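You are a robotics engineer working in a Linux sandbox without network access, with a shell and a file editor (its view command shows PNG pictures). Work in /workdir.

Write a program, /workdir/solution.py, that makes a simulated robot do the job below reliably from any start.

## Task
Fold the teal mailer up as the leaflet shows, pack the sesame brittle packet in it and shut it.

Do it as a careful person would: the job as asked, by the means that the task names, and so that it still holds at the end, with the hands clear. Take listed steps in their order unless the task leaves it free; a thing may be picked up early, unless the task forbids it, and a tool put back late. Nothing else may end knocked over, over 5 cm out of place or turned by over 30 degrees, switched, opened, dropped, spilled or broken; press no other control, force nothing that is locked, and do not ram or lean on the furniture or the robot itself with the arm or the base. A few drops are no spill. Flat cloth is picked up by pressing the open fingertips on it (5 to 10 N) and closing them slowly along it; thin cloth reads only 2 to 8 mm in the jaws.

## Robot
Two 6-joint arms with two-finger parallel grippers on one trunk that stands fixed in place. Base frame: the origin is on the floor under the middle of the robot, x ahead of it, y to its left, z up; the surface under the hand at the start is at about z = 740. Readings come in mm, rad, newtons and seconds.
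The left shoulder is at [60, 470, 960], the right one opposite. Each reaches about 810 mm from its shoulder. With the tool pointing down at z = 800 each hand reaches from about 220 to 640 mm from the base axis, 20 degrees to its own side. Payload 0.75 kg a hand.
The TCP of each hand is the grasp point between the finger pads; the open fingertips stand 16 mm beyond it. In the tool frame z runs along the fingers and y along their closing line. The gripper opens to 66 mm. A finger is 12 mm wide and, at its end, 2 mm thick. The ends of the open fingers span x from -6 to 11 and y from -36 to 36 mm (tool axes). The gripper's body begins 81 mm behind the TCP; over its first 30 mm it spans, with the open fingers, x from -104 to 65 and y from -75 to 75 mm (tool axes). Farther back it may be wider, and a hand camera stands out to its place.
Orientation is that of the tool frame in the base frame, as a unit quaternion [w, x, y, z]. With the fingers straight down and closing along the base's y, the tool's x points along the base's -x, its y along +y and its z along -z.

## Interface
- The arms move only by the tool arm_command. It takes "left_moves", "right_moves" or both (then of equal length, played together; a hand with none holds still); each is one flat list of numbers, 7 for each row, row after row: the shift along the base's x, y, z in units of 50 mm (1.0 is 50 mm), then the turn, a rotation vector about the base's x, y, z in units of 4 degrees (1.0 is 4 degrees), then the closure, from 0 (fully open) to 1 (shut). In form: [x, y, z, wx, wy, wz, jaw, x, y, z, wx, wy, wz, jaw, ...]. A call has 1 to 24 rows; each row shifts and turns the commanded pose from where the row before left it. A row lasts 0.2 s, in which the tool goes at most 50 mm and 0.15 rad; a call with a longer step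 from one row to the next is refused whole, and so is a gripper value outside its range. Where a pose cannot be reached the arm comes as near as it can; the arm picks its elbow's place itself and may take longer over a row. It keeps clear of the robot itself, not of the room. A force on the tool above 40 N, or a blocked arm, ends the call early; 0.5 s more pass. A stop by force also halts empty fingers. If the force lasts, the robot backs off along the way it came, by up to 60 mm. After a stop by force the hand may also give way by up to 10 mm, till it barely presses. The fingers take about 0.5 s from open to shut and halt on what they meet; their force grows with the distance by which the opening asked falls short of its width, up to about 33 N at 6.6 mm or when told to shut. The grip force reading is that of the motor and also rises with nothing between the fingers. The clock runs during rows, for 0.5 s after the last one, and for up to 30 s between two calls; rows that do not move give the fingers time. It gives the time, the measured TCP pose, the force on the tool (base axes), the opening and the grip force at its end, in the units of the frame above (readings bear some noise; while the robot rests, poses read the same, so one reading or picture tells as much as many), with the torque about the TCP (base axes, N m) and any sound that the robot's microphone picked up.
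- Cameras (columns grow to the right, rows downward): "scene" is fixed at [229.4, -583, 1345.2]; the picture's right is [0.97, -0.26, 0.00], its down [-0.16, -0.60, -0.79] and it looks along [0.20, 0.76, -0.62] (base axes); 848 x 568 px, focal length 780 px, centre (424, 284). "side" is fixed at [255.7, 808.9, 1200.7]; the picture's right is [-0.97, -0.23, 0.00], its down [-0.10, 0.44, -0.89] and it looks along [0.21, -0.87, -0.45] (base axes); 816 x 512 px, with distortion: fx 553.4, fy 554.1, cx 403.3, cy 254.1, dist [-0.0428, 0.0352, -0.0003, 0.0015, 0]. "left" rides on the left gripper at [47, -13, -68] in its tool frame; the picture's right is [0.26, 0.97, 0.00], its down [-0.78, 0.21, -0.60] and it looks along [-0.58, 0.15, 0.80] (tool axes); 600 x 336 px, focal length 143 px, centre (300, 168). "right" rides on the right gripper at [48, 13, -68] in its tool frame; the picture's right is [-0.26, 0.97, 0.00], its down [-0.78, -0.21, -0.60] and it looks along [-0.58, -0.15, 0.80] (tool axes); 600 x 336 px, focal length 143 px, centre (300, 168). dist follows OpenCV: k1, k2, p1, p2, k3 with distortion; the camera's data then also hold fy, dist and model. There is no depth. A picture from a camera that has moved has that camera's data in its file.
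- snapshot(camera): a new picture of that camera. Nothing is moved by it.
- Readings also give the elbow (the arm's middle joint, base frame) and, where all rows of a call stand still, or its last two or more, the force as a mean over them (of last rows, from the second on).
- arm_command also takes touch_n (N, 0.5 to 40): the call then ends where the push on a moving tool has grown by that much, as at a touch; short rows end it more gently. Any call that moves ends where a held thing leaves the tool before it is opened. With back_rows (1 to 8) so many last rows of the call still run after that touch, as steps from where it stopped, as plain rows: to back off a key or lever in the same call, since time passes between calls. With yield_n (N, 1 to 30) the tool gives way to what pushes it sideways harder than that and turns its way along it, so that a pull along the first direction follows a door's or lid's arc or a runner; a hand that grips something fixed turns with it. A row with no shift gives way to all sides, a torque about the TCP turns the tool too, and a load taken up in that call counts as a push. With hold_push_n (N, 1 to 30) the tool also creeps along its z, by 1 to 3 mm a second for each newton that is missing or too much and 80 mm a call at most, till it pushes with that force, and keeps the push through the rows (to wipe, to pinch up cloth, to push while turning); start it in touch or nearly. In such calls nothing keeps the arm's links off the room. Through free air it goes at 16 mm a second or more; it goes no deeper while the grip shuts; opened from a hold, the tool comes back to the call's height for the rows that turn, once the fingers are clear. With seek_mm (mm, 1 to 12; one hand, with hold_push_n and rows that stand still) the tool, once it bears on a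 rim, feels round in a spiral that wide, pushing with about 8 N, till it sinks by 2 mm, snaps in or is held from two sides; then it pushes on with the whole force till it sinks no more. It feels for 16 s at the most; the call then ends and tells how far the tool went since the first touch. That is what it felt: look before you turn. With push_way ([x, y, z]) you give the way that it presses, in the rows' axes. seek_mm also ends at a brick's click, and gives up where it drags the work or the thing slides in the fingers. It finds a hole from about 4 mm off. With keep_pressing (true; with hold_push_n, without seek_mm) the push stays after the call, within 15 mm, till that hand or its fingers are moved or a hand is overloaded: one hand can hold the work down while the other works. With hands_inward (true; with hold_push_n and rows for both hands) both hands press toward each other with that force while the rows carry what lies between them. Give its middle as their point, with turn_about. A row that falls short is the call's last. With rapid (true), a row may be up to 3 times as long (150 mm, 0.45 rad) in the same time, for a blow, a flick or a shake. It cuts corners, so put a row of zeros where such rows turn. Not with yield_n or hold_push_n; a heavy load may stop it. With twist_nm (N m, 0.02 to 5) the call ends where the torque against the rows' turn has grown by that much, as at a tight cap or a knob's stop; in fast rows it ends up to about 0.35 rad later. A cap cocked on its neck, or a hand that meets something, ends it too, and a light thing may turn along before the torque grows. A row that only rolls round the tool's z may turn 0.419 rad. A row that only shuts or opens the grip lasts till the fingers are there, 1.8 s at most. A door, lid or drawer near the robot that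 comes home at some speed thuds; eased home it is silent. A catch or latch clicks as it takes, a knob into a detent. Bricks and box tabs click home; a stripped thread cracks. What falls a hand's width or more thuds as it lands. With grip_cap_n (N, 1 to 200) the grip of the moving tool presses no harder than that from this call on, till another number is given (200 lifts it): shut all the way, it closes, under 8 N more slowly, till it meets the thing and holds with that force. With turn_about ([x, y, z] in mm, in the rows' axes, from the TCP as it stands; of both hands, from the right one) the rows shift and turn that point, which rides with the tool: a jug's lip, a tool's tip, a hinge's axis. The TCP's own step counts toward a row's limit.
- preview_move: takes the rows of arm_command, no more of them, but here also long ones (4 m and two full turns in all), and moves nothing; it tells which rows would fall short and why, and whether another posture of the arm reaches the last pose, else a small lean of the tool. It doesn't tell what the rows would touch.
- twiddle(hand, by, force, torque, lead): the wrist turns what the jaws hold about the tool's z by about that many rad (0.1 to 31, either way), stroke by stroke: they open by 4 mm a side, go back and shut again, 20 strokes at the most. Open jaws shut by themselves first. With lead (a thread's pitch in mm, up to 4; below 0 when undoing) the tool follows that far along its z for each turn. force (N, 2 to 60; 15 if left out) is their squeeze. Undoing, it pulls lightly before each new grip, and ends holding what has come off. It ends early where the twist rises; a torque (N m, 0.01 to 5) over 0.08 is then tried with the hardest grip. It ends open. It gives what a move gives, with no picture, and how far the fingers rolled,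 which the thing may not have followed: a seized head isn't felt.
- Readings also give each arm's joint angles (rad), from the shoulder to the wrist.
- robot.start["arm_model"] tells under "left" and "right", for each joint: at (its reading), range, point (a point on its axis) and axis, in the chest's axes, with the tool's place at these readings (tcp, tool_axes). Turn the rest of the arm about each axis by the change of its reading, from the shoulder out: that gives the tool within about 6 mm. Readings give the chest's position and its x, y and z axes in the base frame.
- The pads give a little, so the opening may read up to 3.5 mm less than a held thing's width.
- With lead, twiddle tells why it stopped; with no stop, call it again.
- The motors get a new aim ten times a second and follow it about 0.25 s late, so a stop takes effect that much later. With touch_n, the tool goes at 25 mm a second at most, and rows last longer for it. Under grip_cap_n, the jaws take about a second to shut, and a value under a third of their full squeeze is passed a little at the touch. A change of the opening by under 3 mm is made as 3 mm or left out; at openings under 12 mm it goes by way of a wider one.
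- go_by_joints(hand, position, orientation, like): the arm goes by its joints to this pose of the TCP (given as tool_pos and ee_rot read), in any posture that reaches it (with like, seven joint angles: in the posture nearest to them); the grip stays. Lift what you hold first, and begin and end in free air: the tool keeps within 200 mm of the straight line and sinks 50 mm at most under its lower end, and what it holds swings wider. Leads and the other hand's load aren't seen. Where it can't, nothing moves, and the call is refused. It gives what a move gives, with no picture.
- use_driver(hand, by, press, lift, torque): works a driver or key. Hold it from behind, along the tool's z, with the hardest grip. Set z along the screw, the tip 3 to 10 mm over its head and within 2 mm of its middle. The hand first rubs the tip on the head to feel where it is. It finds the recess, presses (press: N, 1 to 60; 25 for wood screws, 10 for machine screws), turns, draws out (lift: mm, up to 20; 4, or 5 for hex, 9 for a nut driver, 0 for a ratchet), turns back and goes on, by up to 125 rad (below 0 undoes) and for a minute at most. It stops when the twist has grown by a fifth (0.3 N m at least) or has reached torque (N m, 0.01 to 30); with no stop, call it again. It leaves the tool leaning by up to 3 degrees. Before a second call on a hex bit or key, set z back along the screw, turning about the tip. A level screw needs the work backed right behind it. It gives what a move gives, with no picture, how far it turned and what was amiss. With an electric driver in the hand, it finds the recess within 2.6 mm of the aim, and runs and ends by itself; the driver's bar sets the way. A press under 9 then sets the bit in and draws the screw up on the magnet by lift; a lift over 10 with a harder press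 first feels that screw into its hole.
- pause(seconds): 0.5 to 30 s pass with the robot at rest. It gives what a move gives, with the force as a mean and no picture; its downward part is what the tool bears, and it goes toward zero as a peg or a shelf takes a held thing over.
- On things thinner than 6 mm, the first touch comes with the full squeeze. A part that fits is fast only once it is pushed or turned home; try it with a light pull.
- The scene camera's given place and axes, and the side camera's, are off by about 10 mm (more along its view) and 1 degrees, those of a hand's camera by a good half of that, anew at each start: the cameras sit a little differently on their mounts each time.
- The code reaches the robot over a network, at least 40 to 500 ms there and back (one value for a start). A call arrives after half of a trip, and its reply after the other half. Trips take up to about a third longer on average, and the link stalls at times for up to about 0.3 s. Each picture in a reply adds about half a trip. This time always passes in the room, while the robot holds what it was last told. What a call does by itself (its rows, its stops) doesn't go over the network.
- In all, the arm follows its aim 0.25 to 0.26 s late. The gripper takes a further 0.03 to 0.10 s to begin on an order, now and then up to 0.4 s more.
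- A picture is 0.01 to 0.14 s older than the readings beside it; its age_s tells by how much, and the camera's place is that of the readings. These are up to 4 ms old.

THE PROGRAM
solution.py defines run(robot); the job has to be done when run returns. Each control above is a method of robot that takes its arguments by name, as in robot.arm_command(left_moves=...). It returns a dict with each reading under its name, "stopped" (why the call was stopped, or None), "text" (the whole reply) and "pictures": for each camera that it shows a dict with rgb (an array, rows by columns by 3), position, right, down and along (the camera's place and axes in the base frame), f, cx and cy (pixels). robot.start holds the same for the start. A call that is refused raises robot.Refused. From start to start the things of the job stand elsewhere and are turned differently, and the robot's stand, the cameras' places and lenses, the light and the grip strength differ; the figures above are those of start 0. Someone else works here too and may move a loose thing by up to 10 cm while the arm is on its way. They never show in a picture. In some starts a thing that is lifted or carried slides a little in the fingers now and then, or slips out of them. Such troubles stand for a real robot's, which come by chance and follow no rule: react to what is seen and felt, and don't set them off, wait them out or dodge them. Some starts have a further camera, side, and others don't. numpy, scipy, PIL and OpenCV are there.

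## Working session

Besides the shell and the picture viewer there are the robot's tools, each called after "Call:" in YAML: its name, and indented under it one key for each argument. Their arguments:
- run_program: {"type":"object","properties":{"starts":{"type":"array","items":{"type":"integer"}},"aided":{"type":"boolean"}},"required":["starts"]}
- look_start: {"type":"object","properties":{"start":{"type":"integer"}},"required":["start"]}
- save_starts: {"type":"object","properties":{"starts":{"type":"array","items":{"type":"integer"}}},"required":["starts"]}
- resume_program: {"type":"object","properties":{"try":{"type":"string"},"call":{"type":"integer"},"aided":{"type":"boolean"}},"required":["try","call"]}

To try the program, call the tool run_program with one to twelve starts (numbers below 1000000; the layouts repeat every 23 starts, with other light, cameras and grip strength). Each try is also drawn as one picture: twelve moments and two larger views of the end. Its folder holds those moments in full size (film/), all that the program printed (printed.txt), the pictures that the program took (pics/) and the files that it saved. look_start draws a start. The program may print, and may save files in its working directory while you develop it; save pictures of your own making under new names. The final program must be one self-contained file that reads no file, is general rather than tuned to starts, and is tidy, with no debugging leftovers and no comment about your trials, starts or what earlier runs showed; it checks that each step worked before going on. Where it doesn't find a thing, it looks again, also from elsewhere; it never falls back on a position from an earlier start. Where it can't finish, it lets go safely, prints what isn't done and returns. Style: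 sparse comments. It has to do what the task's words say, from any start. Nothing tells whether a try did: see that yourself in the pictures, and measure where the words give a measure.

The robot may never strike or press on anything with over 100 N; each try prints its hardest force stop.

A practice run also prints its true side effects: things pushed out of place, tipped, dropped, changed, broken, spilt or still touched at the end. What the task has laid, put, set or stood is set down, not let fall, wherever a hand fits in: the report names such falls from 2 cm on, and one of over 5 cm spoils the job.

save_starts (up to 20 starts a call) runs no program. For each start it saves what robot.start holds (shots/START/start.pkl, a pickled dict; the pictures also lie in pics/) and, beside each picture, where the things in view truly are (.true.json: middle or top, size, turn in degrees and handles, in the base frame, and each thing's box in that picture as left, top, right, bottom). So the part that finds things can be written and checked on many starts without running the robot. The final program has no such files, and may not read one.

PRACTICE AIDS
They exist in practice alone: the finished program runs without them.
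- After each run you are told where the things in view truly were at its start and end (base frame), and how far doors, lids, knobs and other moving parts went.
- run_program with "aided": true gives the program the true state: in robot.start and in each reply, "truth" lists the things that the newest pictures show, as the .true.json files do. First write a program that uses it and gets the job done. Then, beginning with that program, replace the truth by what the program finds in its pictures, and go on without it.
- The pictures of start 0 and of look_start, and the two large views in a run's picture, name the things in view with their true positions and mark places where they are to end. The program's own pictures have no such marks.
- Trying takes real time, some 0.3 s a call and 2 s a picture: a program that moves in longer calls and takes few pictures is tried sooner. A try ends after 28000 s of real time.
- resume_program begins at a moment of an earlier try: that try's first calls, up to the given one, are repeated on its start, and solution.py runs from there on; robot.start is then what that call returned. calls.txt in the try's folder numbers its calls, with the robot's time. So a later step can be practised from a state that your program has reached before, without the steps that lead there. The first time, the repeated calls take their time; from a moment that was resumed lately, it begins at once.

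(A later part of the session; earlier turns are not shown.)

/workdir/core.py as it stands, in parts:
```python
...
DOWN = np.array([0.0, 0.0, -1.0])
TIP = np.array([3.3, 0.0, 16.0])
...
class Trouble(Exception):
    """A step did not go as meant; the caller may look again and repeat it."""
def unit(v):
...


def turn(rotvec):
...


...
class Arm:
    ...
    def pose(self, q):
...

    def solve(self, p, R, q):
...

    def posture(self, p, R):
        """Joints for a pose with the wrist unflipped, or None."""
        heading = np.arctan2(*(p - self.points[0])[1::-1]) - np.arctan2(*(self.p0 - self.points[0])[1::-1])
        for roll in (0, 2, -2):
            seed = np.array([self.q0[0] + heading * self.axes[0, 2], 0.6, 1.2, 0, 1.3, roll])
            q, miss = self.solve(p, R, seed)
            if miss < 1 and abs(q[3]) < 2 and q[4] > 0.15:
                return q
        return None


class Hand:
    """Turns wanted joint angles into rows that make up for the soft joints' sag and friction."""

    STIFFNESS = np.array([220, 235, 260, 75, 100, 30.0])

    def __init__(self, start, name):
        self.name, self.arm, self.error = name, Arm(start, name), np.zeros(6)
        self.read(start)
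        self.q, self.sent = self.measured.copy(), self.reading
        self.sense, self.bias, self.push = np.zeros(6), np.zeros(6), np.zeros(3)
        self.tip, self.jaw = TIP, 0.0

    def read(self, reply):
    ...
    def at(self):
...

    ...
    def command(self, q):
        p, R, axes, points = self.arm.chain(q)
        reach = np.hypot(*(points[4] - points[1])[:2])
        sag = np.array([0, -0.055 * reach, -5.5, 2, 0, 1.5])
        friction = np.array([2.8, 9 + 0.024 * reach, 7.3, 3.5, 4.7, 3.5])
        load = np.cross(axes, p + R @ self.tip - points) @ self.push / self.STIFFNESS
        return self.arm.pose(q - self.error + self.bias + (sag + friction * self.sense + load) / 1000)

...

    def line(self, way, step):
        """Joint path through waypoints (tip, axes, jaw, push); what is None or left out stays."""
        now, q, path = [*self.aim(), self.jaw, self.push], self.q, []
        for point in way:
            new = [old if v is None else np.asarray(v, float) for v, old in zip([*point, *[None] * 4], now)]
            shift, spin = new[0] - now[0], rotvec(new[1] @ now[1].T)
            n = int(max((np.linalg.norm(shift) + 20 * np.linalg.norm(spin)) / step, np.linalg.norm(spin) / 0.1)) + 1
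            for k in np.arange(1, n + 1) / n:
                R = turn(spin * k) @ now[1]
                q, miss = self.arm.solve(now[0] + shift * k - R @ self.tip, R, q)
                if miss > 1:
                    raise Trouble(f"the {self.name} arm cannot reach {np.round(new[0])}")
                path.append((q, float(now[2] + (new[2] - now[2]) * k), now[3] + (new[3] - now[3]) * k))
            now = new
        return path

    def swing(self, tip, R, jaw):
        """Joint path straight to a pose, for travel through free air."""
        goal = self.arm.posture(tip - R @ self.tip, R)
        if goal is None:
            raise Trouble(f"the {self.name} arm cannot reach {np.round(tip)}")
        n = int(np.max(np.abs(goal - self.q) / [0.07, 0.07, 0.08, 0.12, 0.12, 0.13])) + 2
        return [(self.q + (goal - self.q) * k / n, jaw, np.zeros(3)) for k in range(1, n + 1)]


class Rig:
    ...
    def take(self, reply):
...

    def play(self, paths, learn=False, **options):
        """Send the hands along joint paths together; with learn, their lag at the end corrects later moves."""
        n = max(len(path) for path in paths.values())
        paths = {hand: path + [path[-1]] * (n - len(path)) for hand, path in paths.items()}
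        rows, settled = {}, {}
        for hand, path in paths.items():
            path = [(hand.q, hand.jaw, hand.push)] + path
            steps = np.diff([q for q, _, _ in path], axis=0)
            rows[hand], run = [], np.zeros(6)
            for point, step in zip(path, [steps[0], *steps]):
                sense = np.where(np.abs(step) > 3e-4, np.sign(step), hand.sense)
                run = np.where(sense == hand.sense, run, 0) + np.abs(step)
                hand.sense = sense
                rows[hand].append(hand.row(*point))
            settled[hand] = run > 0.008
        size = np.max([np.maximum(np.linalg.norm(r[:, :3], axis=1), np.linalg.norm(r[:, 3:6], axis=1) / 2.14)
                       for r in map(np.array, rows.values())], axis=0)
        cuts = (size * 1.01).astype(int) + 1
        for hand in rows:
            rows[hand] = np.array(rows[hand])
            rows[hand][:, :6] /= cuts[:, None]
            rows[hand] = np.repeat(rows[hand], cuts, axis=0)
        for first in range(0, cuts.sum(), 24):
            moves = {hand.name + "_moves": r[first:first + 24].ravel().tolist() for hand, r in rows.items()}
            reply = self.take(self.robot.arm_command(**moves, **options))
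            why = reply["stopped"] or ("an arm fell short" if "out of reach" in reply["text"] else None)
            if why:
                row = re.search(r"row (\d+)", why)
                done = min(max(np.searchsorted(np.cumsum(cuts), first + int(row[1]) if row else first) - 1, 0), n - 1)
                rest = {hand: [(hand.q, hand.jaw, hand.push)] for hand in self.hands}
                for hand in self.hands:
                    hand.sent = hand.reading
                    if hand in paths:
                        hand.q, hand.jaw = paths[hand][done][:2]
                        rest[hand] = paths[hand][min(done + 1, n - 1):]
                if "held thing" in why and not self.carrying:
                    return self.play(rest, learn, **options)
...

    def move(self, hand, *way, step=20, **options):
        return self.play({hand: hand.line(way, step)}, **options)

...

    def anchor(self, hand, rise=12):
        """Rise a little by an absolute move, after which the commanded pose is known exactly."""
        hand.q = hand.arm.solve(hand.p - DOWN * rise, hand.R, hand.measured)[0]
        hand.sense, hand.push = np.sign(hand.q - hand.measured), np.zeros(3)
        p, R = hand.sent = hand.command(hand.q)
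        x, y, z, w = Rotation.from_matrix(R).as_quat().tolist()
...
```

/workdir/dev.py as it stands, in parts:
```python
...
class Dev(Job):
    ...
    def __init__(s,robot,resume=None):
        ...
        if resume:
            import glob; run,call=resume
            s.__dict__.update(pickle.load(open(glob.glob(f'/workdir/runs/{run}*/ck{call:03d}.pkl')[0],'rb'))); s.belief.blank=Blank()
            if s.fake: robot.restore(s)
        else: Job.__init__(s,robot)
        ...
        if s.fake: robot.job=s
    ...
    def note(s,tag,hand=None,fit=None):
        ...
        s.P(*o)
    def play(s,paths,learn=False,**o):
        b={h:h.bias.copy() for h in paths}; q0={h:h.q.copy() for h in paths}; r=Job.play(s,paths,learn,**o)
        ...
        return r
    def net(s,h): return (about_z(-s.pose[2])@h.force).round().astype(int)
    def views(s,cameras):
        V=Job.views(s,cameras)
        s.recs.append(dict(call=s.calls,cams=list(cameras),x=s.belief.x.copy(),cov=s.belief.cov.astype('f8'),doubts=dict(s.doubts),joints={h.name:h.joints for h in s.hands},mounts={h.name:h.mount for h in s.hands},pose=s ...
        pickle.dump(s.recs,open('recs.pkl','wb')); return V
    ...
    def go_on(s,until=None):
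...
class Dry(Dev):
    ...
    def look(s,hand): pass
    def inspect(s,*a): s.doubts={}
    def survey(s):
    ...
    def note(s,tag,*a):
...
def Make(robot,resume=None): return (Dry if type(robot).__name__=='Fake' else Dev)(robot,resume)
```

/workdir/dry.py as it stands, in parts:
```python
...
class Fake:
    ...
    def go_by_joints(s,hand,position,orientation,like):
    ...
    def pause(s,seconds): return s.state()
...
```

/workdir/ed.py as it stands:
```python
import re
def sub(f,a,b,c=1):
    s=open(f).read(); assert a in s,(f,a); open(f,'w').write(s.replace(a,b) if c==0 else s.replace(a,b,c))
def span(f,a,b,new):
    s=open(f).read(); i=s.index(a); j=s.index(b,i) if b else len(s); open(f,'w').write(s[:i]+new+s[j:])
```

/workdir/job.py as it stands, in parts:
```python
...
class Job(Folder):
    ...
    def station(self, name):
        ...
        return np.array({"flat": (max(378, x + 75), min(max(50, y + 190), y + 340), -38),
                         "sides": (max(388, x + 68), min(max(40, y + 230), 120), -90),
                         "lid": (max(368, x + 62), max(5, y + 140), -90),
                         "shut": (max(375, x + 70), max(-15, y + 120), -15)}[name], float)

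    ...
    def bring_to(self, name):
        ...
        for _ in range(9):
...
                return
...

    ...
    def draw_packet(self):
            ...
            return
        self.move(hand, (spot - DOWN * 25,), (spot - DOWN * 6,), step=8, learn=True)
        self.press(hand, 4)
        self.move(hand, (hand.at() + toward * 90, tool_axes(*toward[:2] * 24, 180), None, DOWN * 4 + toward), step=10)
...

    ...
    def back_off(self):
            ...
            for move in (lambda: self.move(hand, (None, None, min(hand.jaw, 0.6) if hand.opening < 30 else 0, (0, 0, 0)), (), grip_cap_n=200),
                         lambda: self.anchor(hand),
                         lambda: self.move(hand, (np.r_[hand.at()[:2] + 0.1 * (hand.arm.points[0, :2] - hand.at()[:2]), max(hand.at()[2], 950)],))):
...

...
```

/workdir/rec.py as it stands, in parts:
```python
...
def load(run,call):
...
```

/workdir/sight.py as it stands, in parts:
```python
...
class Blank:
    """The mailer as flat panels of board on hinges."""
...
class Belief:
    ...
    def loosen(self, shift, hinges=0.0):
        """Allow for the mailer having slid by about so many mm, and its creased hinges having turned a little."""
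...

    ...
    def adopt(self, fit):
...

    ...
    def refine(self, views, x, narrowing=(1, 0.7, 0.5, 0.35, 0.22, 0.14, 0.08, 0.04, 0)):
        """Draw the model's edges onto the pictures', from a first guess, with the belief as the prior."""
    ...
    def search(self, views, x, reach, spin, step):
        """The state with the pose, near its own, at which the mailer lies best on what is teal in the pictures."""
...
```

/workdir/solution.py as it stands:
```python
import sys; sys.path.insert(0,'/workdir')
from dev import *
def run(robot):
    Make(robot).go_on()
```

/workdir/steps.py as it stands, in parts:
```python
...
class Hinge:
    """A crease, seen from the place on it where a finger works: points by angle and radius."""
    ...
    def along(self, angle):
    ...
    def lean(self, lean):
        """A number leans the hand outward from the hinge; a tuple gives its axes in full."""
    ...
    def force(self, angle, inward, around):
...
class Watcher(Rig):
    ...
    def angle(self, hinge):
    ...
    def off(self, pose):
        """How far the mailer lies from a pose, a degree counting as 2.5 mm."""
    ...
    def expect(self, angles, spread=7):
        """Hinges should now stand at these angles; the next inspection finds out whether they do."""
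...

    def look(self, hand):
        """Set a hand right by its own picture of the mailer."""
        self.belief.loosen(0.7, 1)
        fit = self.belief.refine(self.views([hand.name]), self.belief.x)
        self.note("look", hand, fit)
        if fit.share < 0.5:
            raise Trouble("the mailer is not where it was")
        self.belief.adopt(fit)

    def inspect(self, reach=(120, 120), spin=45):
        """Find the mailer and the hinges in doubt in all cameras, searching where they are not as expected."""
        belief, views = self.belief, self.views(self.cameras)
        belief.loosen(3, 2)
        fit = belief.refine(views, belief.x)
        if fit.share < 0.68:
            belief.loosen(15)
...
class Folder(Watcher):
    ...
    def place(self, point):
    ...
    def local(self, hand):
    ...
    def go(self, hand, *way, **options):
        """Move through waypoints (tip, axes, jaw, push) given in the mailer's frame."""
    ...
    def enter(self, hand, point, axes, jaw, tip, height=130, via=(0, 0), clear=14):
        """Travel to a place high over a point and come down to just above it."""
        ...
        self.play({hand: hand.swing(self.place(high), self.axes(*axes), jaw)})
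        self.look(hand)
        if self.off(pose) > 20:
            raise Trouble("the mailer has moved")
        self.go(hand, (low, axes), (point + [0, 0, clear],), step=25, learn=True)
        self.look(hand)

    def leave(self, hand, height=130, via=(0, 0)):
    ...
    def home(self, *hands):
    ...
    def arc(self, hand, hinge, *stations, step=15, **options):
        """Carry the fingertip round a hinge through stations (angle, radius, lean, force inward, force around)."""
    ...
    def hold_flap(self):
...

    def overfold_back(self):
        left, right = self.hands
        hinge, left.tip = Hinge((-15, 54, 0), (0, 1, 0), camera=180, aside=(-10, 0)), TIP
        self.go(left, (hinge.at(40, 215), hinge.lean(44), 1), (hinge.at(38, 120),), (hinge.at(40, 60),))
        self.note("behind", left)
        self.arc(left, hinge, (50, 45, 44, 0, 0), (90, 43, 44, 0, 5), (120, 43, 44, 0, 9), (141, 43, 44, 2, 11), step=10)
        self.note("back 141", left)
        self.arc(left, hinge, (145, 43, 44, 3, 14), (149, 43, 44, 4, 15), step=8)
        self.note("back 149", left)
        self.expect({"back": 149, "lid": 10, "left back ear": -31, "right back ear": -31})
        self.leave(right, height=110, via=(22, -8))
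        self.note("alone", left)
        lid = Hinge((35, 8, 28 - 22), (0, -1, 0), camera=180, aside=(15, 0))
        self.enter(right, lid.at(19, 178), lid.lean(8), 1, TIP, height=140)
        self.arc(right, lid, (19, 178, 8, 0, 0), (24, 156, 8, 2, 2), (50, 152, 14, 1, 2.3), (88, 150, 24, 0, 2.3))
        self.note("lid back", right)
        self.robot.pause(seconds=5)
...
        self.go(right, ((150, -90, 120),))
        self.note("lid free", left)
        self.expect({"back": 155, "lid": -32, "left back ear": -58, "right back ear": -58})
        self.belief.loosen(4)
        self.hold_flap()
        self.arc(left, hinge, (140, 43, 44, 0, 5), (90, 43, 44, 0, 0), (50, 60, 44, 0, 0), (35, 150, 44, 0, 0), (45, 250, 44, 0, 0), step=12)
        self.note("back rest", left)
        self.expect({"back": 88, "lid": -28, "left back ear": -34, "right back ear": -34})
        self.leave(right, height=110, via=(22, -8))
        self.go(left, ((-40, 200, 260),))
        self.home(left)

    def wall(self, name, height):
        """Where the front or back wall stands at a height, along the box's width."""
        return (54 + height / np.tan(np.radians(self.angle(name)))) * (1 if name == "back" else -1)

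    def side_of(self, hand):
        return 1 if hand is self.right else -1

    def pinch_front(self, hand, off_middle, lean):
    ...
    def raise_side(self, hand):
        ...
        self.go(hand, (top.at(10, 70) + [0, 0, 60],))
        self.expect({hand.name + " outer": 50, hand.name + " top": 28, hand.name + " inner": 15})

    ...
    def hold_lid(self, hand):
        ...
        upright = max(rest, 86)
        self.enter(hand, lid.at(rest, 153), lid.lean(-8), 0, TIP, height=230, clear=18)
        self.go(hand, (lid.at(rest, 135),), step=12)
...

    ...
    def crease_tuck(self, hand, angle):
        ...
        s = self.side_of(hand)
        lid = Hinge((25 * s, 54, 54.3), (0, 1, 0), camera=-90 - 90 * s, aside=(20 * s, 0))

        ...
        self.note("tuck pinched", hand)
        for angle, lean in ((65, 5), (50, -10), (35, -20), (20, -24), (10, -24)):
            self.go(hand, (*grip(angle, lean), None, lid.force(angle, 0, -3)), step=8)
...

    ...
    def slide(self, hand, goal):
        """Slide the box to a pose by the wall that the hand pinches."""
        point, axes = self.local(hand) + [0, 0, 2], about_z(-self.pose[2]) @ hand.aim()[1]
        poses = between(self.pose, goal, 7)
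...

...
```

View /workdir/tmp/m.png

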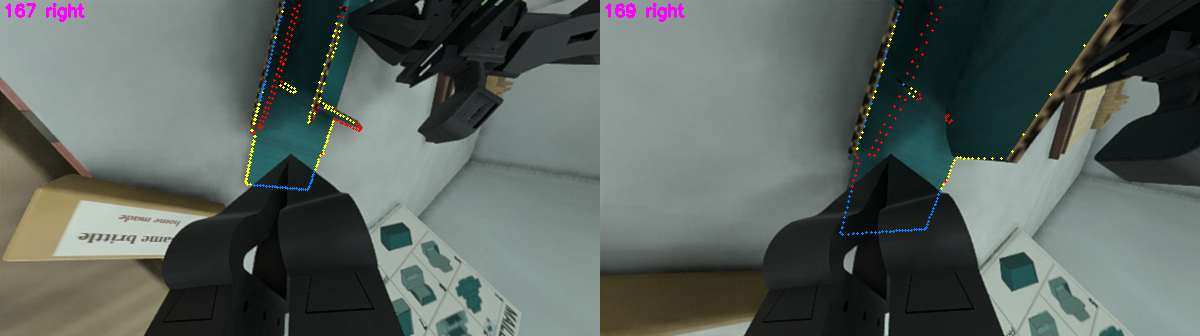

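```bash
cd /workdir && python3 - <<'E'
from ed import *
import re
for f in ('steps.py','job.py'):
    s=open(f).read(); s=s.replace(', learn=True','').replace(',\n                 learn=True',''); open(f,'w').write(s)
sub('core.py','self.sense, self.bias, self.push = np.zeros(6), np.zeros(6), np.zeros(3)','self.sense, self.push = np.zeros(6), np.zeros(3)')
sub('core.py','q - self.error + self.bias + (sag','q - self.error + (sag')
span('core.py','    def play(self','        size = np.max','''    def play(self, paths, **options):
        """Send the hands along joint paths together."""
        n = max(len(path) for path in paths.values())
        paths = {hand: path + [path[-1]] * (n - len(path)) for hand, path in paths.items()}
        rows = {}
        for hand, path in paths.items():
            path = [(hand.q, hand.jaw, hand.push)] + path
            steps = np.diff([q for q, _, _ in path], axis=0)
            rows[hand] = []
            for point, step in zip(path, [steps[0], *steps]):
                hand.sense = np.where(np.abs(step) > 3e-4, np.sign(step), hand.sense)
                rows[hand].append(hand.row(*point))
''')
span('core.py','''            if why:
                row = re''','    def move(self','''            if why:
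                row = re.search(r"row (\\d+)", why)
                done = min(max(np.searchsorted(np.cumsum(cuts), first + int(row[1]) if row else first) - 1, 0), n - 1)
                for hand in paths:
                    hand.q, hand.jaw, hand.push = paths[hand][done]
                if "held thing" in why and not self.carrying:
                    for hand in self.hands:
                        self.anchor(hand)
                    return self.play({hand: path[min(done + 1, n - 1):] for hand, path in paths.items()}, **options)
                for hand in self.hands:
                    hand.q, hand.push, hand.sent = hand.measured.copy(), np.zeros(3), hand.reading
                raise Trouble(why)
        return reply

''')
span('core.py','    def anchor(self',None,'''    def anchor(self, hand):
        """Repeat a hand's command as an absolute move; after a stop, the pose that rows start from is not known."""
        p, R = hand.sent = hand.command(hand.q)
        x, y, z, w = Rotation.from_matrix(R).as_quat().tolist()
        self.take(self.robot.go_by_joints(hand=hand.name, position=p.tolist(), orientation=[w, x, y, z],
                                          like=np.insert(hand.q, 2, 0).tolist()))

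    def ease_off(self, hand):
        """Rise a little from wherever the hand is, and from there on know its commanded pose."""
        hand.q = hand.arm.solve(hand.p - DOWN * 12, hand.R, hand.measured)[0]
        hand.sense, hand.push = np.sign(hand.q - hand.measured), np.zeros(3)
        self.anchor(hand)
''')
sub('job.py','self.anchor(hand)','self.ease_off(hand)',0)
span('dev.py','    def play(s,paths','    def net(s,h)','')
span('steps.py','    def look(self, hand):','    def inspect(','''    def look(self, hand):
        """Set a hand right by its own picture of the mailer; where that does not fit, all cameras are asked."""
        belief, views = self.belief, self.views([hand.name])
        belief.loosen(0.7, 1)
        fit = belief.refine(views, belief.x)
        if fit.share < 0.62:
            belief.loosen(4, 7)
            fit = max(fit, belief.refine(views, belief.x), key=lambda f: f.score)
        self.note("look", hand, fit)
        if fit.share < 0.55:
            self.inspect()
        else:
            belief.adopt(fit)

''')
sub('steps.py','''        self.look(hand)
        if self.off(pose) > 20:
            raise Trouble("the mailer has moved")
        self.go(hand, (low, axes), (point + [0, 0, clear],), step=25)
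        self.look(hand)
''','''        for way in ((), ((low, axes), (point + [0, 0, clear],))):
            if way:
                self.go(hand, *way, step=25)
            self.look(hand)
            if self.off(pose) > 20:
                raise Trouble("the mailer has moved")
''')
span('steps.py','    def overfold_back(self):','    def wall(self','''    def overfold_back(self):
        """Lead the lid forward with the upper finger till the lower one lies on the back wall, and press that down."""
        left, right = self.hands
        hinge, left.tip = Hinge((0, 54, 0), (0, 1, 0), camera=180, aside=(-10, 0)), TIP

        def finger(angle, radius, opening, inward=0, around=0):
            return (hinge.at(angle, radius) + hinge.along(136) * opening / 2, hinge.lean(44), 1 - abs(opening) / 66,
                    hinge.force(angle, inward, around))
        self.go(left, finger(45, 215, -66), finger(45, 106, -66))
        self.go(left, *[finger(angle, 106, -66, 0, around) for angle, around in zip(range(55, 126, 10), np.linspace(0, 4, 8))],
                finger(122, 43, 66, 2, 6), finger(130, 43, 56, 3, 8), step=12)
        self.note("back 130", left)
        self.go(left, finger(138, 43, 40, 3, 10), finger(144, 43, 20, 3, 12), finger(149, 43, 0, 3, 12.5), step=5)
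        self.note("back 149", left)
        self.expect({"back": 147, "lid": 7, "left back ear": -25, "right back ear": -25})
        self.leave(right, height=110, via=(22, -8))
        self.note("alone", left)
        lid = Hinge((35, 8, 6), (0, -1, 0), camera=180, aside=(15, 0))
        self.enter(right, lid.at(19, 178), lid.lean(8), 1, TIP, height=140)
        self.arc(right, lid, (19, 178, 8, 0, 0), (24, 156, 8, 2, 2), (50, 152, 14, 1, 2.3), (86, 150, 24, 0, 2.3))
        self.note("lid back", right)
        self.robot.pause(seconds=5)
        self.arc(right, lid, (80, 150, 22, 0, 0), (45, 160, 12, 0, 0), (45, 195, 8, 0, 0))
        self.go(right, ((150, -90, 120),))
        self.note("lid free", left)
        self.expect({"back": 155, "lid": -33, "left back ear": -58, "right back ear": -58, "front": 80})
        self.belief.loosen(4)
        self.hold_flap()
        self.go(left, finger(138, 43, 30, 3, 7), finger(120, 43, 66, 3, 3), finger(95, 45, 66, 1, 0), finger(60, 55, 66), finger(35, 110, 0),
                finger(35, 170, 0), finger(45, 250, 0), step=12)
        self.note("back rest", left)
        self.expect({"back": 89, "lid": -30, "left back ear": -36, "right back ear": -36})
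        self.leave(right, height=110, via=(22, -8))
        self.go(left, ((-40, 200, 260),))
        self.home(left)

''')
sub('steps.py','self.expect({hand.name + " outer": 50, hand.name + " top": 28, hand.name + " inner": 15})','''self.expect({hand.name + " outer": 47, hand.name + " top": 27})
        self.belief.expect(hand.name + " inner", 4, 3)''')
sub('steps.py','point, axes = self.local(hand) + [0, 0, 2], about_z','point, axes = self.local(hand) * [1, 0, 1] + [0, -54, 3], about_z')
sub('steps.py','self.enter(hand, lid.at(rest, 153), lid.lean(-8), 0, TIP, height=230, clear=18)','self.enter(hand, lid.at(rest, 153), lid.lean(-8), 0, TIP, height=lid.at(rest, 153)[2] + 28, clear=18)')
sub('job.py','max(388, x + 68)','max(388, x + 74)'); sub('job.py','max(368, x + 62)','max(368, x + 70)')
sub('job.py','''            if self.off(goal) < (14 if self.angle("front") < 14 else 32 if name == "flat" else 20):''','''            on_table = self.place([(-45, -60, 0), (45, -60, 0)])[:, 0].min() > self.corner[0] or name == "flat"
            if on_table and self.off(goal) < (14 if self.angle("front") < 14 else 32 if name == "flat" else 20):''')
E
grep -n learn *.py | grep -v "^dry\|^xlib\|^exp"| head; ./dd 20 5 13 19; ls runs/058_start*/ck*
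```

```text
TROUBLE the left arm cannot reach [507.  30. 905.] ['fold_tuck:254', 'crease_tuck:483', 'go:146', 'move:243']
20 (337, -210) dry ok 252
   
5 (187, -110) dry ok 309
   fold_ear:341 Lq5=15 | fold_ear:345 Lq5=14 | lock_side:401 Lq5=17 | lock_side:403 Lq5=17 | slip_under:210 Rcyl=15 | slip_under:212 Rcyl=15 | raise_side:380 hands=8 | raise_side:382 hands=8
13 (187, -310) dry ok 299
   slip_under:210 Lbars=7 | slip_under:212 Lbars=7
19 (187, -260) dry ok 298
   
runs/058_start19/ck012.pkl
runs/058_start19/ck080.pkl
runs/058_start19/ck103.pkl
runs/058_start19/ck135.pkl
runs/058_start20/ck012.pkl
runs/058_start20/ck029.pkl
runs/058_start20/ck114.pkl
runs/058_start20/ck137.pkl
runs/058_start20/ck180.pkl
runs/058_start5/ck012.pkl
runs/058_start5/ck028.pkl
runs/058_start5/ck132.pkl
runs/058_start5/ck155.pkl
runs/058_start5/ck197.pkl
runs/058_start5/ck226.pkl
runs/058_start5/ck239.pkl
runs/058_start5/ck258.pkl
runs/058_start5/ck271.pkl
runs/058_start5/ck300.pkl
runs/058_start5/ck332.pkl
runs/058_start5/ck360.pkl
runs/058_start5/ck375.pkl
runs/058_start5/ck419.pkl
```

```bash
cd /workdir && python3 - <<'E'
from ed import *
span('core.py','''                R = turn(spin * k) @ now[1]
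''','''                path.append(''','''                q = self.reach(now[0] + shift * k, turn(spin * k) @ now[1], q)
''')
sub('core.py','''    def line(self, way, step):''','''    def reach(self, tip, R, q=None):
        """Joints for a pose, near the given ones; at the end of its reach the hand leans toward the shoulder."""
        axis = np.cross(DOWN, unit((tip - self.arm.points[0]) * [1, 1, 0]))
        for lean in np.arange(0, 0.22, 0.02):
            axes = turn(axis * lean) @ R
            found = self.arm.posture(tip - axes @ self.tip, axes, q)
            if found is not None:
                return found
        raise Trouble(f"the {self.name} arm cannot reach {np.round(tip)}")

    def line(self, way, step):''')
span('core.py','''        goal = self.arm.posture(tip - R @ self.tip, R)''','''        n = int(np.max''','''        goal = self.reach(tip, R)
''')
span('core.py','    def posture(self','\n\nclass Hand','''    def posture(self, p, R, near=None):
        """Joints for a pose with the wrist unflipped, or None."""
        heading = np.arctan2(*(p - self.points[0])[1::-1]) - np.arctan2(*(self.p0 - self.points[0])[1::-1])
        seeds = [np.array([self.q0[0] + heading * self.axes[0, 2], 0.6, 1.2, 0, 1.3, roll]) for roll in (0, 2, -2)]
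        for seed in seeds if near is None else [near]:
            q, miss = self.solve(p, R, seed)
            if miss < 1 and (near is not None or abs(q[3]) < 2 and q[4] > 0.15):
                return q
        return None
''')
sub('steps.py','((65, 5), (50, -10)','((65, 0), (50, -11)')
sub('steps.py','aside=(20 * s, 0))','aside=(23 * s, 0))')
span('dev.py','''            import glob; run,call=resume''','''            if s.fake''','''            import glob; C=[pickle.load(open(glob.glob(f'/workdir/runs/{run}*/ck{call:03d}.pkl')[0],'rb')) for run,call in resume]
            s.__dict__.update(min(C,key=lambda c:sum(np.linalg.norm(h.reading[0]-robot.start[h.name+'_tool_pos']) for h in c['hands']))); s.belief.blank=Blank(); s.tries={}
''')
E
cat > sol <<'E'
#!/bin/bash
# sol "until" run:call ...
U=$1; shift; L=""; for a in "$@"; do L="$L('${a%:*}',${a#*:}),"; done
printf "import sys; sys.path.insert(0,'/workdir')\nfrom dev import *\ndef run(robot):\n    Make(robot,[$L]).go_on('$U')\n" > /workdir/solution.py
E
chmod +x sol; ./sol ""; ./dd 20 22; ./sol "" 058_start20:137 058_start5:360; cat solution.py
```

```text
20 (337, -210) dry ok 309
   
22 (187, -110) dry ok 304
   fold_ear:341 Lq5=15 | fold_ear:345 Lq5=14 | lock_side:401 Lq5=17 | lock_side:403 Lq5=17 | slip_under:210 Rcyl=15 | slip_under:212 Rcyl=15 | raise_side:380 hands=8 | raise_side:382 hands=8
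import sys; sys.path.insert(0,'/workdir')
from dev import *
def run(robot):
    Make(robot,[('058_start20',137),('058_start5',360),]).go_on('')
```

Call:
resume_program:
  try: "058_start20"
  call: 137
  aided: true

```text
start 20: the program ran to its end; ended at 876 s after 376 calls; force stops 0; side effects: none; picture: runs/059_start20/film.png
truly, at the start (base frame, mm): teal mailer middle [485.0, 98.0, 741.0], turned 48.0 degrees; sesame brittle packet middle [520.0, -143.0, 753.0], turned -151.0 degrees; teal mailer inside top [482.0, 101.0, 743.0], turned 48.0 degrees; teal mailer left lid wing middle [303.0, 137.0, 741.0], turned to 0.0 degrees (shut 90.0, open 0.0); teal mailer left back ear middle [355.0, 73.0, 741.0], turned to 0.0 degrees (shut 90.0, open 0.0); teal mailer lid middle [367.0, 205.0, 741.0], turned to -0.0 degrees (shut 90.0, open 0.0); teal mailer back wall middle [425.0, 152.0, 741.0], turned to -0.0 degrees (shut 90.0, open 0.0); teal mailer tuck flap middle [311.0, 256.0, 741.0], turned to -0.0 degrees (shut 90.0, open 0.0); teal mailer left outer wall middle [409.0, 15.0, 741.0], turned to -0.0 degrees (shut 90.0, open 0.0); teal mailer left wall top middle [389.0, -7.0, 741.0], turned to 0.0 degrees (shut 90.0, open 0.0); teal mailer left inner wall middle [370.0, -29.0, 741.0], turned to 0.0 degrees (shut 90.0, open 0.0); teal mailer right lid wing middle [429.0, 275.0, 741.0], turned to 0.0 degrees (shut 90.0, open 0.0); teal mailer right back ear middle [498.0, 230.0, 741.0], turned to 0.0 degrees (shut 90.0, open 0.0); teal mailer left front ear middle [472.0, -33.0, 741.0], turned to -0.0 degrees (shut 90.0, open 0.0); teal mailer front wall middle [544.0, 44.0, 741.0], turned to 0.0 degrees (shut 90.0, open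 0.0); teal mailer right outer wall middle [561.0, 181.0, 741.0], turned to -0.0 degrees (shut 90.0, open 0.0)
truly, at the end (base frame, mm): teal mailer middle [397.0, -24.0, 741.0], turned -14.0 degrees; teal mailer inside top [398.0, -20.0, 743.0], turned -14.0 degrees; teal mailer lid middle [397.0, -23.0, 792.0], turned to 91.5 degrees (shut 90.0, open 0.0); teal mailer front wall middle [383.0, -76.0, 768.0], turned to 89.4 degrees (shut 90.0, open 0.0); teal mailer tuck flap middle [384.0, -73.0, 767.0], turned to 88.0 degrees (shut 90.0, open 0.0); teal mailer right wall top middle [477.0, -44.0, 795.0], turned to 82.3 degrees (shut 90.0, open 0.0); teal mailer left wall top middle [317.0, -3.0, 795.0], turned to 81.8 degrees (shut 90.0, open 0.0); teal mailer right inner wall middle [473.0, -43.0, 769.0], turned to 96.8 degrees (shut 90.0, open 0.0); teal mailer left lid wing middle [325.0, -5.0, 773.0], turned to 91.9 degrees (shut 90.0, open 0.0); teal mailer back wall middle [410.0, 28.0, 768.0], turned to 91.0 degrees (shut 90.0, open 0.0); teal mailer left front ear middle [309.0, -33.0, 767.0], turned to 89.5 degrees (shut 90.0, open 0.0); teal mailer right outer wall middle [480.0, -45.0, 768.0], turned to 89.5 degrees (shut 90.0, open 0.0); teal mailer left inner wall middle [320.0, -4.0, 769.0], turned to 97.4 degrees (shut 90.0, open 0.0); teal mailer left outer wall middle [313.0, -2.0, 768.0], turned to 89.5 degrees (shut 90.0, open 0.0); filter lever middle [436.0, -310.0, 749.0], turned -120.0 degrees; carbon cartridge middle [545.0, -315.0, 776.0], turned 90.0 degrees
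truly, parts that move: teal mailer left lid wing turns from 90 (shut) to 0 (open) degrees: 0 at the start, 0 to 160.2 on the way, 91.9 at the end; teal mailer left back ear turns from 90 (shut) to 0 (open) degrees: 0 at the start, -32.2 to 154.1 on the way, 89.5 at the end; teal mailer lid turns from 90 (shut) to 0 (open) degrees: -0 at the start, -76.1 to 91.5 on the way, 91.5 at the end; teal mailer back wall turns from 90 (shut) to 0 (open) degrees: -0 at the start, -0.8 to 149.1 on the way, 91 at the end; teal mailer tuck flap turns from 90 (shut) to 0 (open) degrees: -0 at the start, -4.1 to 123.4 on the way, 88 at the end; teal mailer left outer wall turns from 90 (shut) to 0 (open) degrees: -0 at the start, -0 to 90.5 on the way, 89.5 at the end; teal mailer left wall top turns from 90 (shut) to 0 (open) degrees: 0 at the start, 0 to 98 on the way, 81.8 at the end; teal mailer left inner wall turns from 90 (shut) to 0 (open) degrees: 0 at the start, 0 to 108.9 on the way, 97.4 at the end
```

Call:
resume_program:
  try: "058_start5"
  call: 360
  aided: true

```text
start 5: the program ran to its end; ended at 766 s after 124 calls; force stops 0; side effects: none; picture: runs/060_start5/film.png
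truly, at the start (base frame, mm): teal mailer middle [327.0, 259.0, 741.0], turned -131.0 degrees; sesame brittle packet middle [347.0, -37.0, 753.0], turned 8.0 degrees; teal mailer inside top [330.0, 257.0, 743.0], turned -131.0 degrees; teal mailer right back ear middle [318.0, 127.0, 741.0], turned to 0.0 degrees (shut 90.0, open 0.0); teal mailer right inner wall middle [215.0, 129.0, 741.0], turned to 0.0 degrees (shut 90.0, open 0.0); teal mailer right lid wing middle [388.0, 84.0, 741.0], turned to 0.0 degrees (shut 90.0, open 0.0); teal mailer right wall top middle [234.0, 151.0, 741.0], turned to 0.0 degrees (shut 90.0, open 0.0); teal mailer right outer wall middle [254.0, 174.0, 741.0], turned to -0.0 degrees (shut 90.0, open 0.0); teal mailer left front ear middle [335.0, 391.0, 741.0], turned to -0.0 degrees (shut 90.0, open 0.0); holder bar middle [385.0, 521.0, 750.0], turned -180.0 degrees; teal mailer left wall top middle [419.0, 367.0, 741.0], turned to 0.0 degrees (shut 90.0, open 0.0); teal mailer left outer wall middle [400.0, 345.0, 741.0], turned to -0.0 degrees (shut 90.0, open 0.0); teal mailer left inner wall middle [438.0, 390.0, 741.0], turned to 0.0 degrees (shut 90.0, open 0.0); teal mailer back wall middle [388.0, 207.0, 741.0], turned to -0.0 degrees (shut 90.0, open 0.0); teal mailer lid middle [448.0, 156.0, 741.0], turned to -0.0 degrees (shut 90.0, open 0.0); teal mailer right front ear middle [198.0, 230.0, 741.0], turned to -0.0 degrees (shut 90.0, open 0.0)
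truly, at the end (base frame, mm): teal mailer middle [386.0, -85.0, 786.0], turned -60.0 degrees; sesame brittle packet middle [534.0, -109.0, 753.0], turned 55.0 degrees; teal mailer inside top [389.0, -84.0, 784.0], turned -60.0 degrees; teal mailer front wall middle [381.0, -88.0, 846.0], turned to 89.7 degrees (shut 90.0, open 0.0); teal mailer right front ear middle [432.0, -155.0, 826.0], turned to 89.5 degrees (shut 90.0, open 0.0); carbon cartridge middle [395.0, -215.0, 776.0], turned 90.0 degrees; teal mailer right outer wall middle [448.0, -149.0, 801.0], turned to 89.5 degrees (shut 90.0, open 0.0); teal mailer right inner wall middle [446.0, -142.0, 801.0], turned to 95.2 degrees (shut 90.0, open 0.0); teal mailer right wall top middle [466.0, -135.0, 815.0], turned to 84.0 degrees (shut 90.0, open 0.0); filter lever middle [286.0, -210.0, 749.0], turned -120.0 degrees; rubber seal middle [325.0, -300.0, 746.0], turned 90.0 degrees; teal mailer right back ear middle [460.0, -138.0, 774.0], turned to 89.5 degrees (shut 90.0, open 0.0); pleated sleeve middle [505.0, -250.0, 782.0], turned 90.0 degrees; teal mailer left inner wall middle [368.0, -5.0, 801.0], turned to 96.8 degrees (shut 90.0, open 0.0); teal mailer left outer wall middle [364.0, 1.0, 801.0], turned to 89.5 degrees (shut 90.0, open 0.0); teal mailer left wall top middle [385.0, 9.0, 815.0], turned to 82.3 degrees (shut 90.0, open 0.0)
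truly, parts that move: teal mailer right back ear turns from 90 (shut) to 0 (open) degrees: 0 at the start, -75.4 to 147.9 on the way, 89.5 at the end; teal mailer right inner wall turns from 90 (shut) to 0 (open) degrees: 0 at the start, -0.1 to 104 on the way, 95.2 at the end; teal mailer right lid wing turns from 90 (shut) to 0 (open) degrees: 0 at the start, 0 to 158.3 on the way, 85.4 at the end; teal mailer right wall top turns from 90 (shut) to 0 (open) degrees: 0 at the start, -0.1 to 99.4 on the way, 84 at the end; teal mailer right outer wall turns from 90 (shut) to 0 (open) degrees: -0 at the start, -0.2 to 90.5 on the way, 89.5 at the end; teal mailer left front ear turns from 90 (shut) to 0 (open) degrees: -0 at the start, -8 to 153.6 on the way, 89.5 at the end; teal mailer left wall top turns from 90 (shut) to 0 (open) degrees: 0 at the start, -0.2 to 99.4 on the way, 82.3 at the end; teal mailer left outer wall turns from 90 (shut) to 0 (open) degrees: -0 at the start, -0 to 90.5 on the way, 89.5 at the end
```

```bash
cd /workdir; ls -ld --time-style=full-iso runs/* | tail -2; ./lg 120 2 " look | packet seen|dragged|landed|hold  |ear free|side (68|rel|45|85|free)|under|roll 16|capped"
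```

```text
drwxr-xr-x 4 agent agent 4096 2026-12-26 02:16:43.403743888 +0000 runs/059_start20
drwxr-xr-x 4 agent agent 4096 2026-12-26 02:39:49.699802360 +0000 runs/060_start5
#### 059_start20
== 137 the back wall up try 0 cpu 0 [ 333. -207.]
151 back 140 lid=17 B=128 T=3 [-15.7 -89.7 120.8] F [-11   4   2] max 12 16
152 back free lid=8 B=62 [-13.6 204.3 169.5] F [-13  -5  -1] max 13 15
154 back 130 B=136 [-2.3  3.7 49.8] F [-12   2   9] max 15 16
155 back 149 be-=-11 B=143 be+=-11 [-2.7  9.8 26.9] F [-20  -1  23] max 30 15
156 alone be-=-20 B=145 be+=-20 [-2.7  8.9 25.5] F [-15  -2  20] max 25 5
161 lid back lid=-53 T=-4 [ 36.   -2.7 158.4] F [ -4 -15   0] max 21 16
164 lid free lid=-28 T=-2 [ 1.5 25.6 23.5] F [-6  1 17] max 17 16
171 hold be-=-32 be+=-32 [134.2 -32.4   0.1] F [ 7 10 18] max 18 21
173 back rest be-=-16 lid=-23 B=86 be+=-16 [  1.2 231.6 179.3] F [ 0  0 -6] max 5 18
180 inspect   0.88/589 @ 388 16 -23 err 3 0 -1 
== 180 the right front ear in try 0 cpu 1 [ 333. -207.]
186 slid B=83 F=87 tilt 2 [ 15.5 -53.5  40.6] F [11 -7  3] max 5 13
191 inspect F=83  0.80/498 @ 409 43 -89 err 4 0 -1 
197 clamped F=88 [-34.4 -58.5  36.8] F [ 1 -2 14] max 13 7
203 ear over fe+=151 [ 54.3 -27.7  25.5] F [10 -7  2] max 15 12
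209 inspect   0.85/486 @ 407 44 -89 err 4 0 -1 
== 209 the right back ear in try 0 cpu 3 
216 ear over B=78 be+=153 [51.5 37.9 26.5] F [12 -7  3] max 16 14
222 inspect   0.83/509 @ 407 44 -89 err 4 0 -1 
== 222 the left front ear in try 0 cpu 3 
229 clamped F=89 [ 35.8 -58.3  37.7] F [-7  5 16] max 6 18
235 ear over fe-=154 [-54.2 -27.1  26.1] F [-7 -5  2] max 8 17
241 inspect   0.83/456 @ 403 42 -89 err 4 -1 -1 
== 241 the left back ear in try 0 cpu 4 
248 ear over be-=154 [-50.2  40.   27.1] F [-8 -7  3] max 11 17
254 inspect   0.84/456 @ 403 42 -89 err 4 0 -1 
== 254 the left side wall locked try 0 cpu 4 
260 seated B=86 [-83.2  10.3  34.3] F [ 6  9 -3] max 11 17
269 edge  [-197.2   -6.9    2.6] F [-13 -10   7] max 17 18
276 top 150 o-=90 t-=40 i-=38 [-47.3  -7.9  71.2] F [-10  -7   2] max 12 18
282 inspect   0.88/477 @ 403 41 -89 err 5 -1 -1 !t-32 !i-6
== 282 the left side wall locked try 1 cpu 5 
286 roll 220 t-=98 i-=42 [-69.9  -4.8  24.1] F [-9 -5  5] max 11 16
287 roll 255 i-=61 [-74.9  -3.2  18.5] F [-16  -9   8] max 19 17
288 pinched 8.4 t-=71 i-=109 tilt 1 [-83.7  -6.2  21.6] F [  9  10 -14] max 19 18
  > 291 ['heard: click, click']
291 wiped 8.7 t-=81 i-=100 [-84.   -5.7  19. ] F [ 0  2 29] max 28 16
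292 side done i-=98 [-88.6 -19.5 100.5] F [ 1  1 -6] max 5 18
296 inspect   0.78/483 @ 402 41 -88 err 5 -1 -1 
== 296 the right side wall locked try 0 cpu 5 
303 clamped  [-34.3 -51.4  39.4] F [-1 -3 13] max 13 7
311 edge  [197.4  -9.    2.7] F [13 -7  5] max 17 15
318 top 150 o+=90 t+=60 fe+=90 i+=13 [48.8 -7.7 70.7] F [12 -7  4] max 16 14
324 inspect   0.88/394 @ 405 44 -87 err 5 0 -1 
== 324 the right side wall locked try 1 cpu 6 
328 roll 220 t+=99 i+=38 [71.8 -3.7 24.2] F [ 9 -5  7] max 17 11
329 roll 255 i+=58 [77.3 -2.6 20.3] F [18 -9  6] max 18 21
330 pinched 8.4 t+=71 i+=110 [85.2 -4.8 23.4] F [-14  12 -10] max 18 20
  > 333 ['heard: click, click']
333 wiped 9.0 t+=82 i+=98 [86.8 -9.7  5.3] F [-9  5 16] max 13 18
334 side done  [ 90.2 -21.1  99.5] F [ 1  0 -6] max 17 5
338 inspect   0.85/398 @ 404 42 -88 err 5 0 -1 
== 338 the left lid wing folded try 0 cpu 7 
345 slid  [ 16.6 -53.8  38.2] F [-11   8  -6] max 6 15
350 inspect   0.66/338 @ 405 6 -90 err 5 -1 -1 !o-85
356 clamped  tilt 1 [-34.5 -55.1  37.6] F [ 4  2 14] max 14 7
363 lid pinched lid=-8 B=91 T=1 tilt 1 [ 32.6  60.8 140.1] F [-1  2  4] max 15 4
365 lid held lid=5 [ 32.8  43.3 137.8] F [-10  12   8] max 14 17
373 wing over 15.2 w-=160 [-42.8  37.5 122.9] F [ -9 -10   1] max 13 9
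376 wing free w-=92 [-149.5   42.3  187.2] F [ 5 11 -3] max 12 7
380 inspect   0.87/207 @ 401 3 -89 err 4 -1 -1 
== 380 the right lid wing folded try 0 cpu 9 
388 inspect   0.81/303 @ 401 3 -89 err 4 -1 -1 
393 lid pinched  [-30.9  58.3 140.7] F [-3  0  4] max 5 5
395 lid held lid=5 [-32.6  40.8 140.4] F [11 10 10] max 17 4
402 wing over 17.1 w+=157 [ 43.1  37.6 122.8] F [ 10 -10   1] max 10 13
405 wing free w+=91 [155.1  45.8 182.5] F [-6 10 -2] max 9 11
409 inspect   0.84/277 @ 397 7 -90 err 4 -1 -1 !t+78
== 409 the tuck flap folded try 0 cpu 11 
417 inspect   0.81/277 @ 395 9 -90 err 4 -1 -1 !t+77
421 clamped  [ -7.3 -55.   28.5] F [-10   5  16] max 15 19
422 tuck pinched  tilt 2 [-24.   74.3 171.3] F [-14 -17  -5] max 22 18
423 tuck 65 lid=-19 B=88 T=18 [-24.   96.2 163.2] F [11 12  0] max 16 17
424 tuck 50 lid=-32 T=43 [-23.7 116.8 152. ] F [11 13  1] max 16 17
425 tuck 35 lid=-44 T=65 [-23.8 133.3 136.6] F [7 9 3] max 11 17
426 tuck 20 lid=-63 T=88 [-23.7 147.3 111.6] F [5 6 8] max 11 17
427 tuck 10 lid=-75 B=90 T=99 [-24.2 153.3  92.4] F [-3 -6  6] max 8 17
429 tuck free lid=-43 T=56 [-24.4 103.2 200.8] F [ 1  2 -4] max 4 16
435 inspect   0.90/304 @ 395 8 -90 err 4 -1 -1 !t+77
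== 435 the packet inside try 0 cpu 13 
450 packet down 47.7  [ 4.1 -4.8  9.7] F [-2  1  7] max 2 7
457 inspect   0.81/428 @ 391 7 -91 err 3 -1 -1 !be+84 !t+74
== 457 the lid shut try 0 cpu 14 
464 slid  tilt 1 [ -7.  -54.9  31.4] F [ -6 -12   0] max 1 14
469 inspect   0.88/303 @ 405 -15 -15 err 4 -1 0 !be+84 !t+73
475 clamped  [ -8.3 -53.4  28.3] F [-3 -7 16] max 1 17
  > 480 ['the right wrist leant on something, up to 4 N']
480 lid forward lid=14 T=50 [  2.6  35.8 135.6] F [-12  10   3] max 15 15
  > 481 ['the right wrist leant on something, up to 6 N']
  > 482 ['the right wrist leant on something, up to 5 N']
483 lid free lid=2 [ 0.1 88.9 51.1] F [-10   2   4] max 11 17
488 inspect lid=-1  0.88/278 @ 406 -12 -15 err 4 0 0 !be+84 !t+72
== 488 the lid shut try 1 cpu 16 
489 backed  [ 1.6 52.3 40.8] F [-11   3   4] max 11 11
494 shut (np.float64(88.31319079026098), np.float64(44.012317141780436)) 45.9 [  0.   60.9 188.4] lid=-5 T=54 [  0.9  60
495 shut (100, np.float64(50.012317141780436)) 45.9 [  0.   33.9 180.4] lid=10 [  0.7  33.7 179. ] F [ 7 17  1] max 6 18
496 shut (115, 75) 45.9 [  0.    3.6 153.5] lid=28 T=80 [  1.3   2.9 154.6] F [3 6 0] max 5 7
497 shut (130, 85) 46.2 [  0.  -15.4 127.4] lid=45 T=96 [  1.8 -16.3 127.5] F [6 9 3] max 4 11
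498 shut (143, 90) 34.7 [  0.  -31.  101.7] lid=59 T=101 [  1.7 -31.1 102.1] F [5 6 1] max 5 8
499 shut (145, 114) 32.5 [  0.  -23.1  92.7] lid=62 T=122 [  2.6 -24.6  88.6] F [ -5 -15   4] max 6 16
500 shut (152, 114) 36.6 [  0.  -24.8  81.7] lid=64 [  2.  -23.2  81.7] F [ 2 -1  7] max 4 7
501 shut (160, 112) 41.2 [  0.  -24.8  69.3] lid=69 [  1.7 -21.3  72.6] F [ 1 -2  8] max 6 8
502 down T=106 [  0.7 -26.5  74.9] F [ -4 -10   4] max 3 11
503 down T=103 [ -2.6 -39.6  74.5] F [ 5 15  0] max 4 15
504 down lid=90 T=90 [ -2.  -43.8  54.8] F [0 3 7] max 2 7
505 down lid=92 T=88 [ -1.  -42.5  52.8] F [-2 -3 18] max 3 18
506 pressed  [ -1.  -42.5  52.8] F [-2 -3 18] max 3 18
507 left  [ -0.  -62.1 133.6] F [ 0  3 -4] max 0 4
513 inspect   0.89/230 @ 400 -25 -15 err 3 -1 -1 !t-76 !be+84 !t+72
LEFT []
END 513 [397. -24. -14.] {'w-': 92, 'be-': 90, 'lid': 92, 'B': 91, 'T': 88, 'o-': 90, 't-': 82, 'i-': 97, 'w+': 91, 'be+
#### 060_start5
== 360 the right side wall locked try 0 cpu 0 [ 186. -111.]
  > 364 ['stopped in row 9 (right hand): the held thing left the tool; the commanded pose is now the measured one']
367 roll 220 i+=41 t+=99 [69.7 -5.7 22.6] F [14 -7  6] max 17 17
368 roll 255 i+=60 [74.8 -4.  20.2] F [19 -9  3] max 19 21
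369 pinched 8.4 i+=104 t+=76 [83.6 -7.5 23. ] F [-21  13  -9] max 18 26
  > 372 ['heard: click, click']
372 wiped 9.1 i+=97 t+=84 [ 84.8 -11.4   5.8] F [-11   6  17] max 14 20
373 side done  [ 88.9 -19.8 100.2] F [ 0  1 -5] max 16 5
377 inspect   0.83/338 @ 380 120 -89 err 0 0 0 
== 377 the left lid wing folded try 0 cpu 1 [ 186. -111.]
384 slid  tilt 1 [ 14.6 -53.4  39.1] F [-11   8  -5] max 5 14
389 inspect   0.74/364 @ 368 28 -90 err -1 -1 0 !t+79
395 clamped  [-35.7 -55.7  36. ] F [ 4  4 15] max 16 8
402 lid pinched lid=-7 T=1 tilt 1 [ 31.6  59.  139.6] F [-2  3  4] max 14 5
404 lid held lid=6 [ 31.8  41.9 137.4] F [-12  12   9] max 15 19
412 wing over 17.1 w-=157 [-43.7  37.5 121.7] F [ -8 -10   2] max 12 9
415 wing free w-=91 [-152.5   44.8  186.5] F [ 5  9 -2] max 10 8
419 doubt ['left wing']   0.84/221 @ 365 26 -89 err 0 -1 1 !t+76 !w-86
419 inspect   0.84/221 @ 365 26 -89 err 0 -1 1 !t+76 !w-86
== 419 the right lid wing folded try 0 cpu 4 
428 lid pinched  [-34.2  60.8 140.3] F [-2  0  6] max 6 6
430 lid held lid=6 [-34.4  42.8 140.2] F [10  9  9] max 16 6
437 wing over 16.8 w+=158 [ 43.2  38.1 121.3] F [ 9 -9  1] max 10 13
440 wing free w+=92 [152.1  45.5 185.4] F [-6  8 -2] max 9 10
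444 inspect   0.85/296 @ 364 29 -90 err 0 0 0 !t+72
== 444 the tuck flap folded try 0 cpu 5 
452 clamped  [ -8.9 -59.3  30.2] F [-1  0 14] max 16 13
453 tuck pinched i-=97 lid=-15 tilt 3 [-28.8  73.6 168.6] F [-12 -15  -4] max 19 17
454 tuck 65 B=87 lid=-22 T=22 tilt 1 [-27.8  97.  158. ] F [10 12 -2] max 15 15
455 tuck 50 lid=-33 T=44 [-27.  115.9 145.6] F [10 11  0] max 14 14
456 tuck 35 lid=-47 T=69 [-26.1 133.6 127.9] F [2 2 6] max 6 15
457 tuck 20 lid=-62 T=87 [-25.7 145.8 106.7] F [4 4 7] max 8 15
458 tuck 10 lid=-73 T=98 w-=85 [-25.9 150.6  89.7] F [-3 -6  6] max 9 15
460 tuck free lid=-42 T=55 [-27.6 104.7 199.2] F [ 0 -1 -6] max 6 15
466 inspect B=89  0.86/432 @ 364 28 -91 err 0 0 0 !t+72 !fe-85
== 466 the packet inside try 0 cpu 6 
473 TROUBLE the packet is not in the fingers w+=92 lid=-30 tilt 59
484 inspect w+=85 tilt 58  0.09/317 @ 468 -3 -145 err 82 82 -85 !w+91 !t+72 !fe-85 !o-84 !lid-41
484 TROUBLE the mailer cannot be made out  tilt 58
LEFT ['the packet inside', 'the lid shut']
END 484 [386. -85. -60.] {'be+': 90, 'i+': 95, 'w+': 85, 't+': 84, 'o+': 90, 'fe-': 90, 't-': 82, 'o-': 90, 'i-': 97, 'B
```

```bash
cd /workdir && tail -14 runs/060_start5/log.txt | cut -c1-150; ls runs/060_start5/pics | grep png | tail -14 | tr '\n' ' '; tail -22 runs/060_start5/calls.txt | cut -c1-110; cd runs/060_start5/pics; python3 /workdir/tools.py $(ls *.png | tail -10 | head -8 | sed -n '1p;4p;5p;6p;7p') -s 0.62 -c 3
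```

```text
455 tuck 50 lid=-33 T=44 [-27.  115.9 145.6] F [10 11  0] max 14 14
456 tuck 35 lid=-47 T=69 [-26.1 133.6 127.9] F [2 2 6] max 6 15
457 tuck 20 lid=-62 T=87 [-25.7 145.8 106.7] F [4 4 7] max 8 15
458 tuck 10 lid=-73 T=98 w-=85 [-25.9 150.6  89.7] F [-3 -6  6] max 9 15
460 tuck free lid=-42 T=55 [-27.6 104.7 199.2] F [ 0 -1 -6] max 6 15
466 inspect B=89  0.86/432 @ 364 28 -91 err 0 0 0 !t+72 !fe-85
== 466 the packet inside try 0 cpu 6 
469 packet seen [ 519.2 -108.5   35. ] w+=85 tilt 10
471 packet seen [ 520.8 -108.5   32. ]  tilt 52
473 TROUBLE the packet is not in the fingers w+=92 lid=-30 tilt 59
484 inspect w+=85 tilt 58  0.09/317 @ 468 -3 -145 err 82 82 -85 !w+91 !t+72 !fe-85 !o-84 !lid-41
484 TROUBLE the mailer cannot be made out  tilt 58
LEFT ['the packet inside', 'the lid shut']
END 484 [386. -85. -60.] {'be+': 90, 'i+': 95, 'w+': 85, 't+': 84, 'o+': 90, 'fe-': 90, 't-': 82, 'o-': 90, 'i-': 97, 'B': 89, 'lid': -32, 'fe+': 90, 
490_left.png 491_side.png 495_right.png 497_right.png 511_scene.png 512_right.png 513_left.png 514_side.png 517_right.png 519_right.png 529_scene.png 530_right.png 531_left.png 532_side.png 463 736.2 s snapshot
464 736.4 s snapshot
465 736.5 s snapshot
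466 736.6 s snapshot
467 740.1 s arm_command
468 745.7 s arm_command
469 745.9 s snapshot
470 747.6 s arm_command
471 747.6 s snapshot
472 749.7 s arm_command
473 754.9 s arm_command
474 756.1 s arm_command
475 756.9 s go_by_joints
476 758.1 s arm_command
477 759.5 s arm_command
478 760.4 s go_by_joints
479 763.0 s arm_command
480 765.6 s arm_command
481 765.7 s snapshot
482 765.8 s snapshot
483 766.0 s snapshot
484 766.1 s snapshot
```

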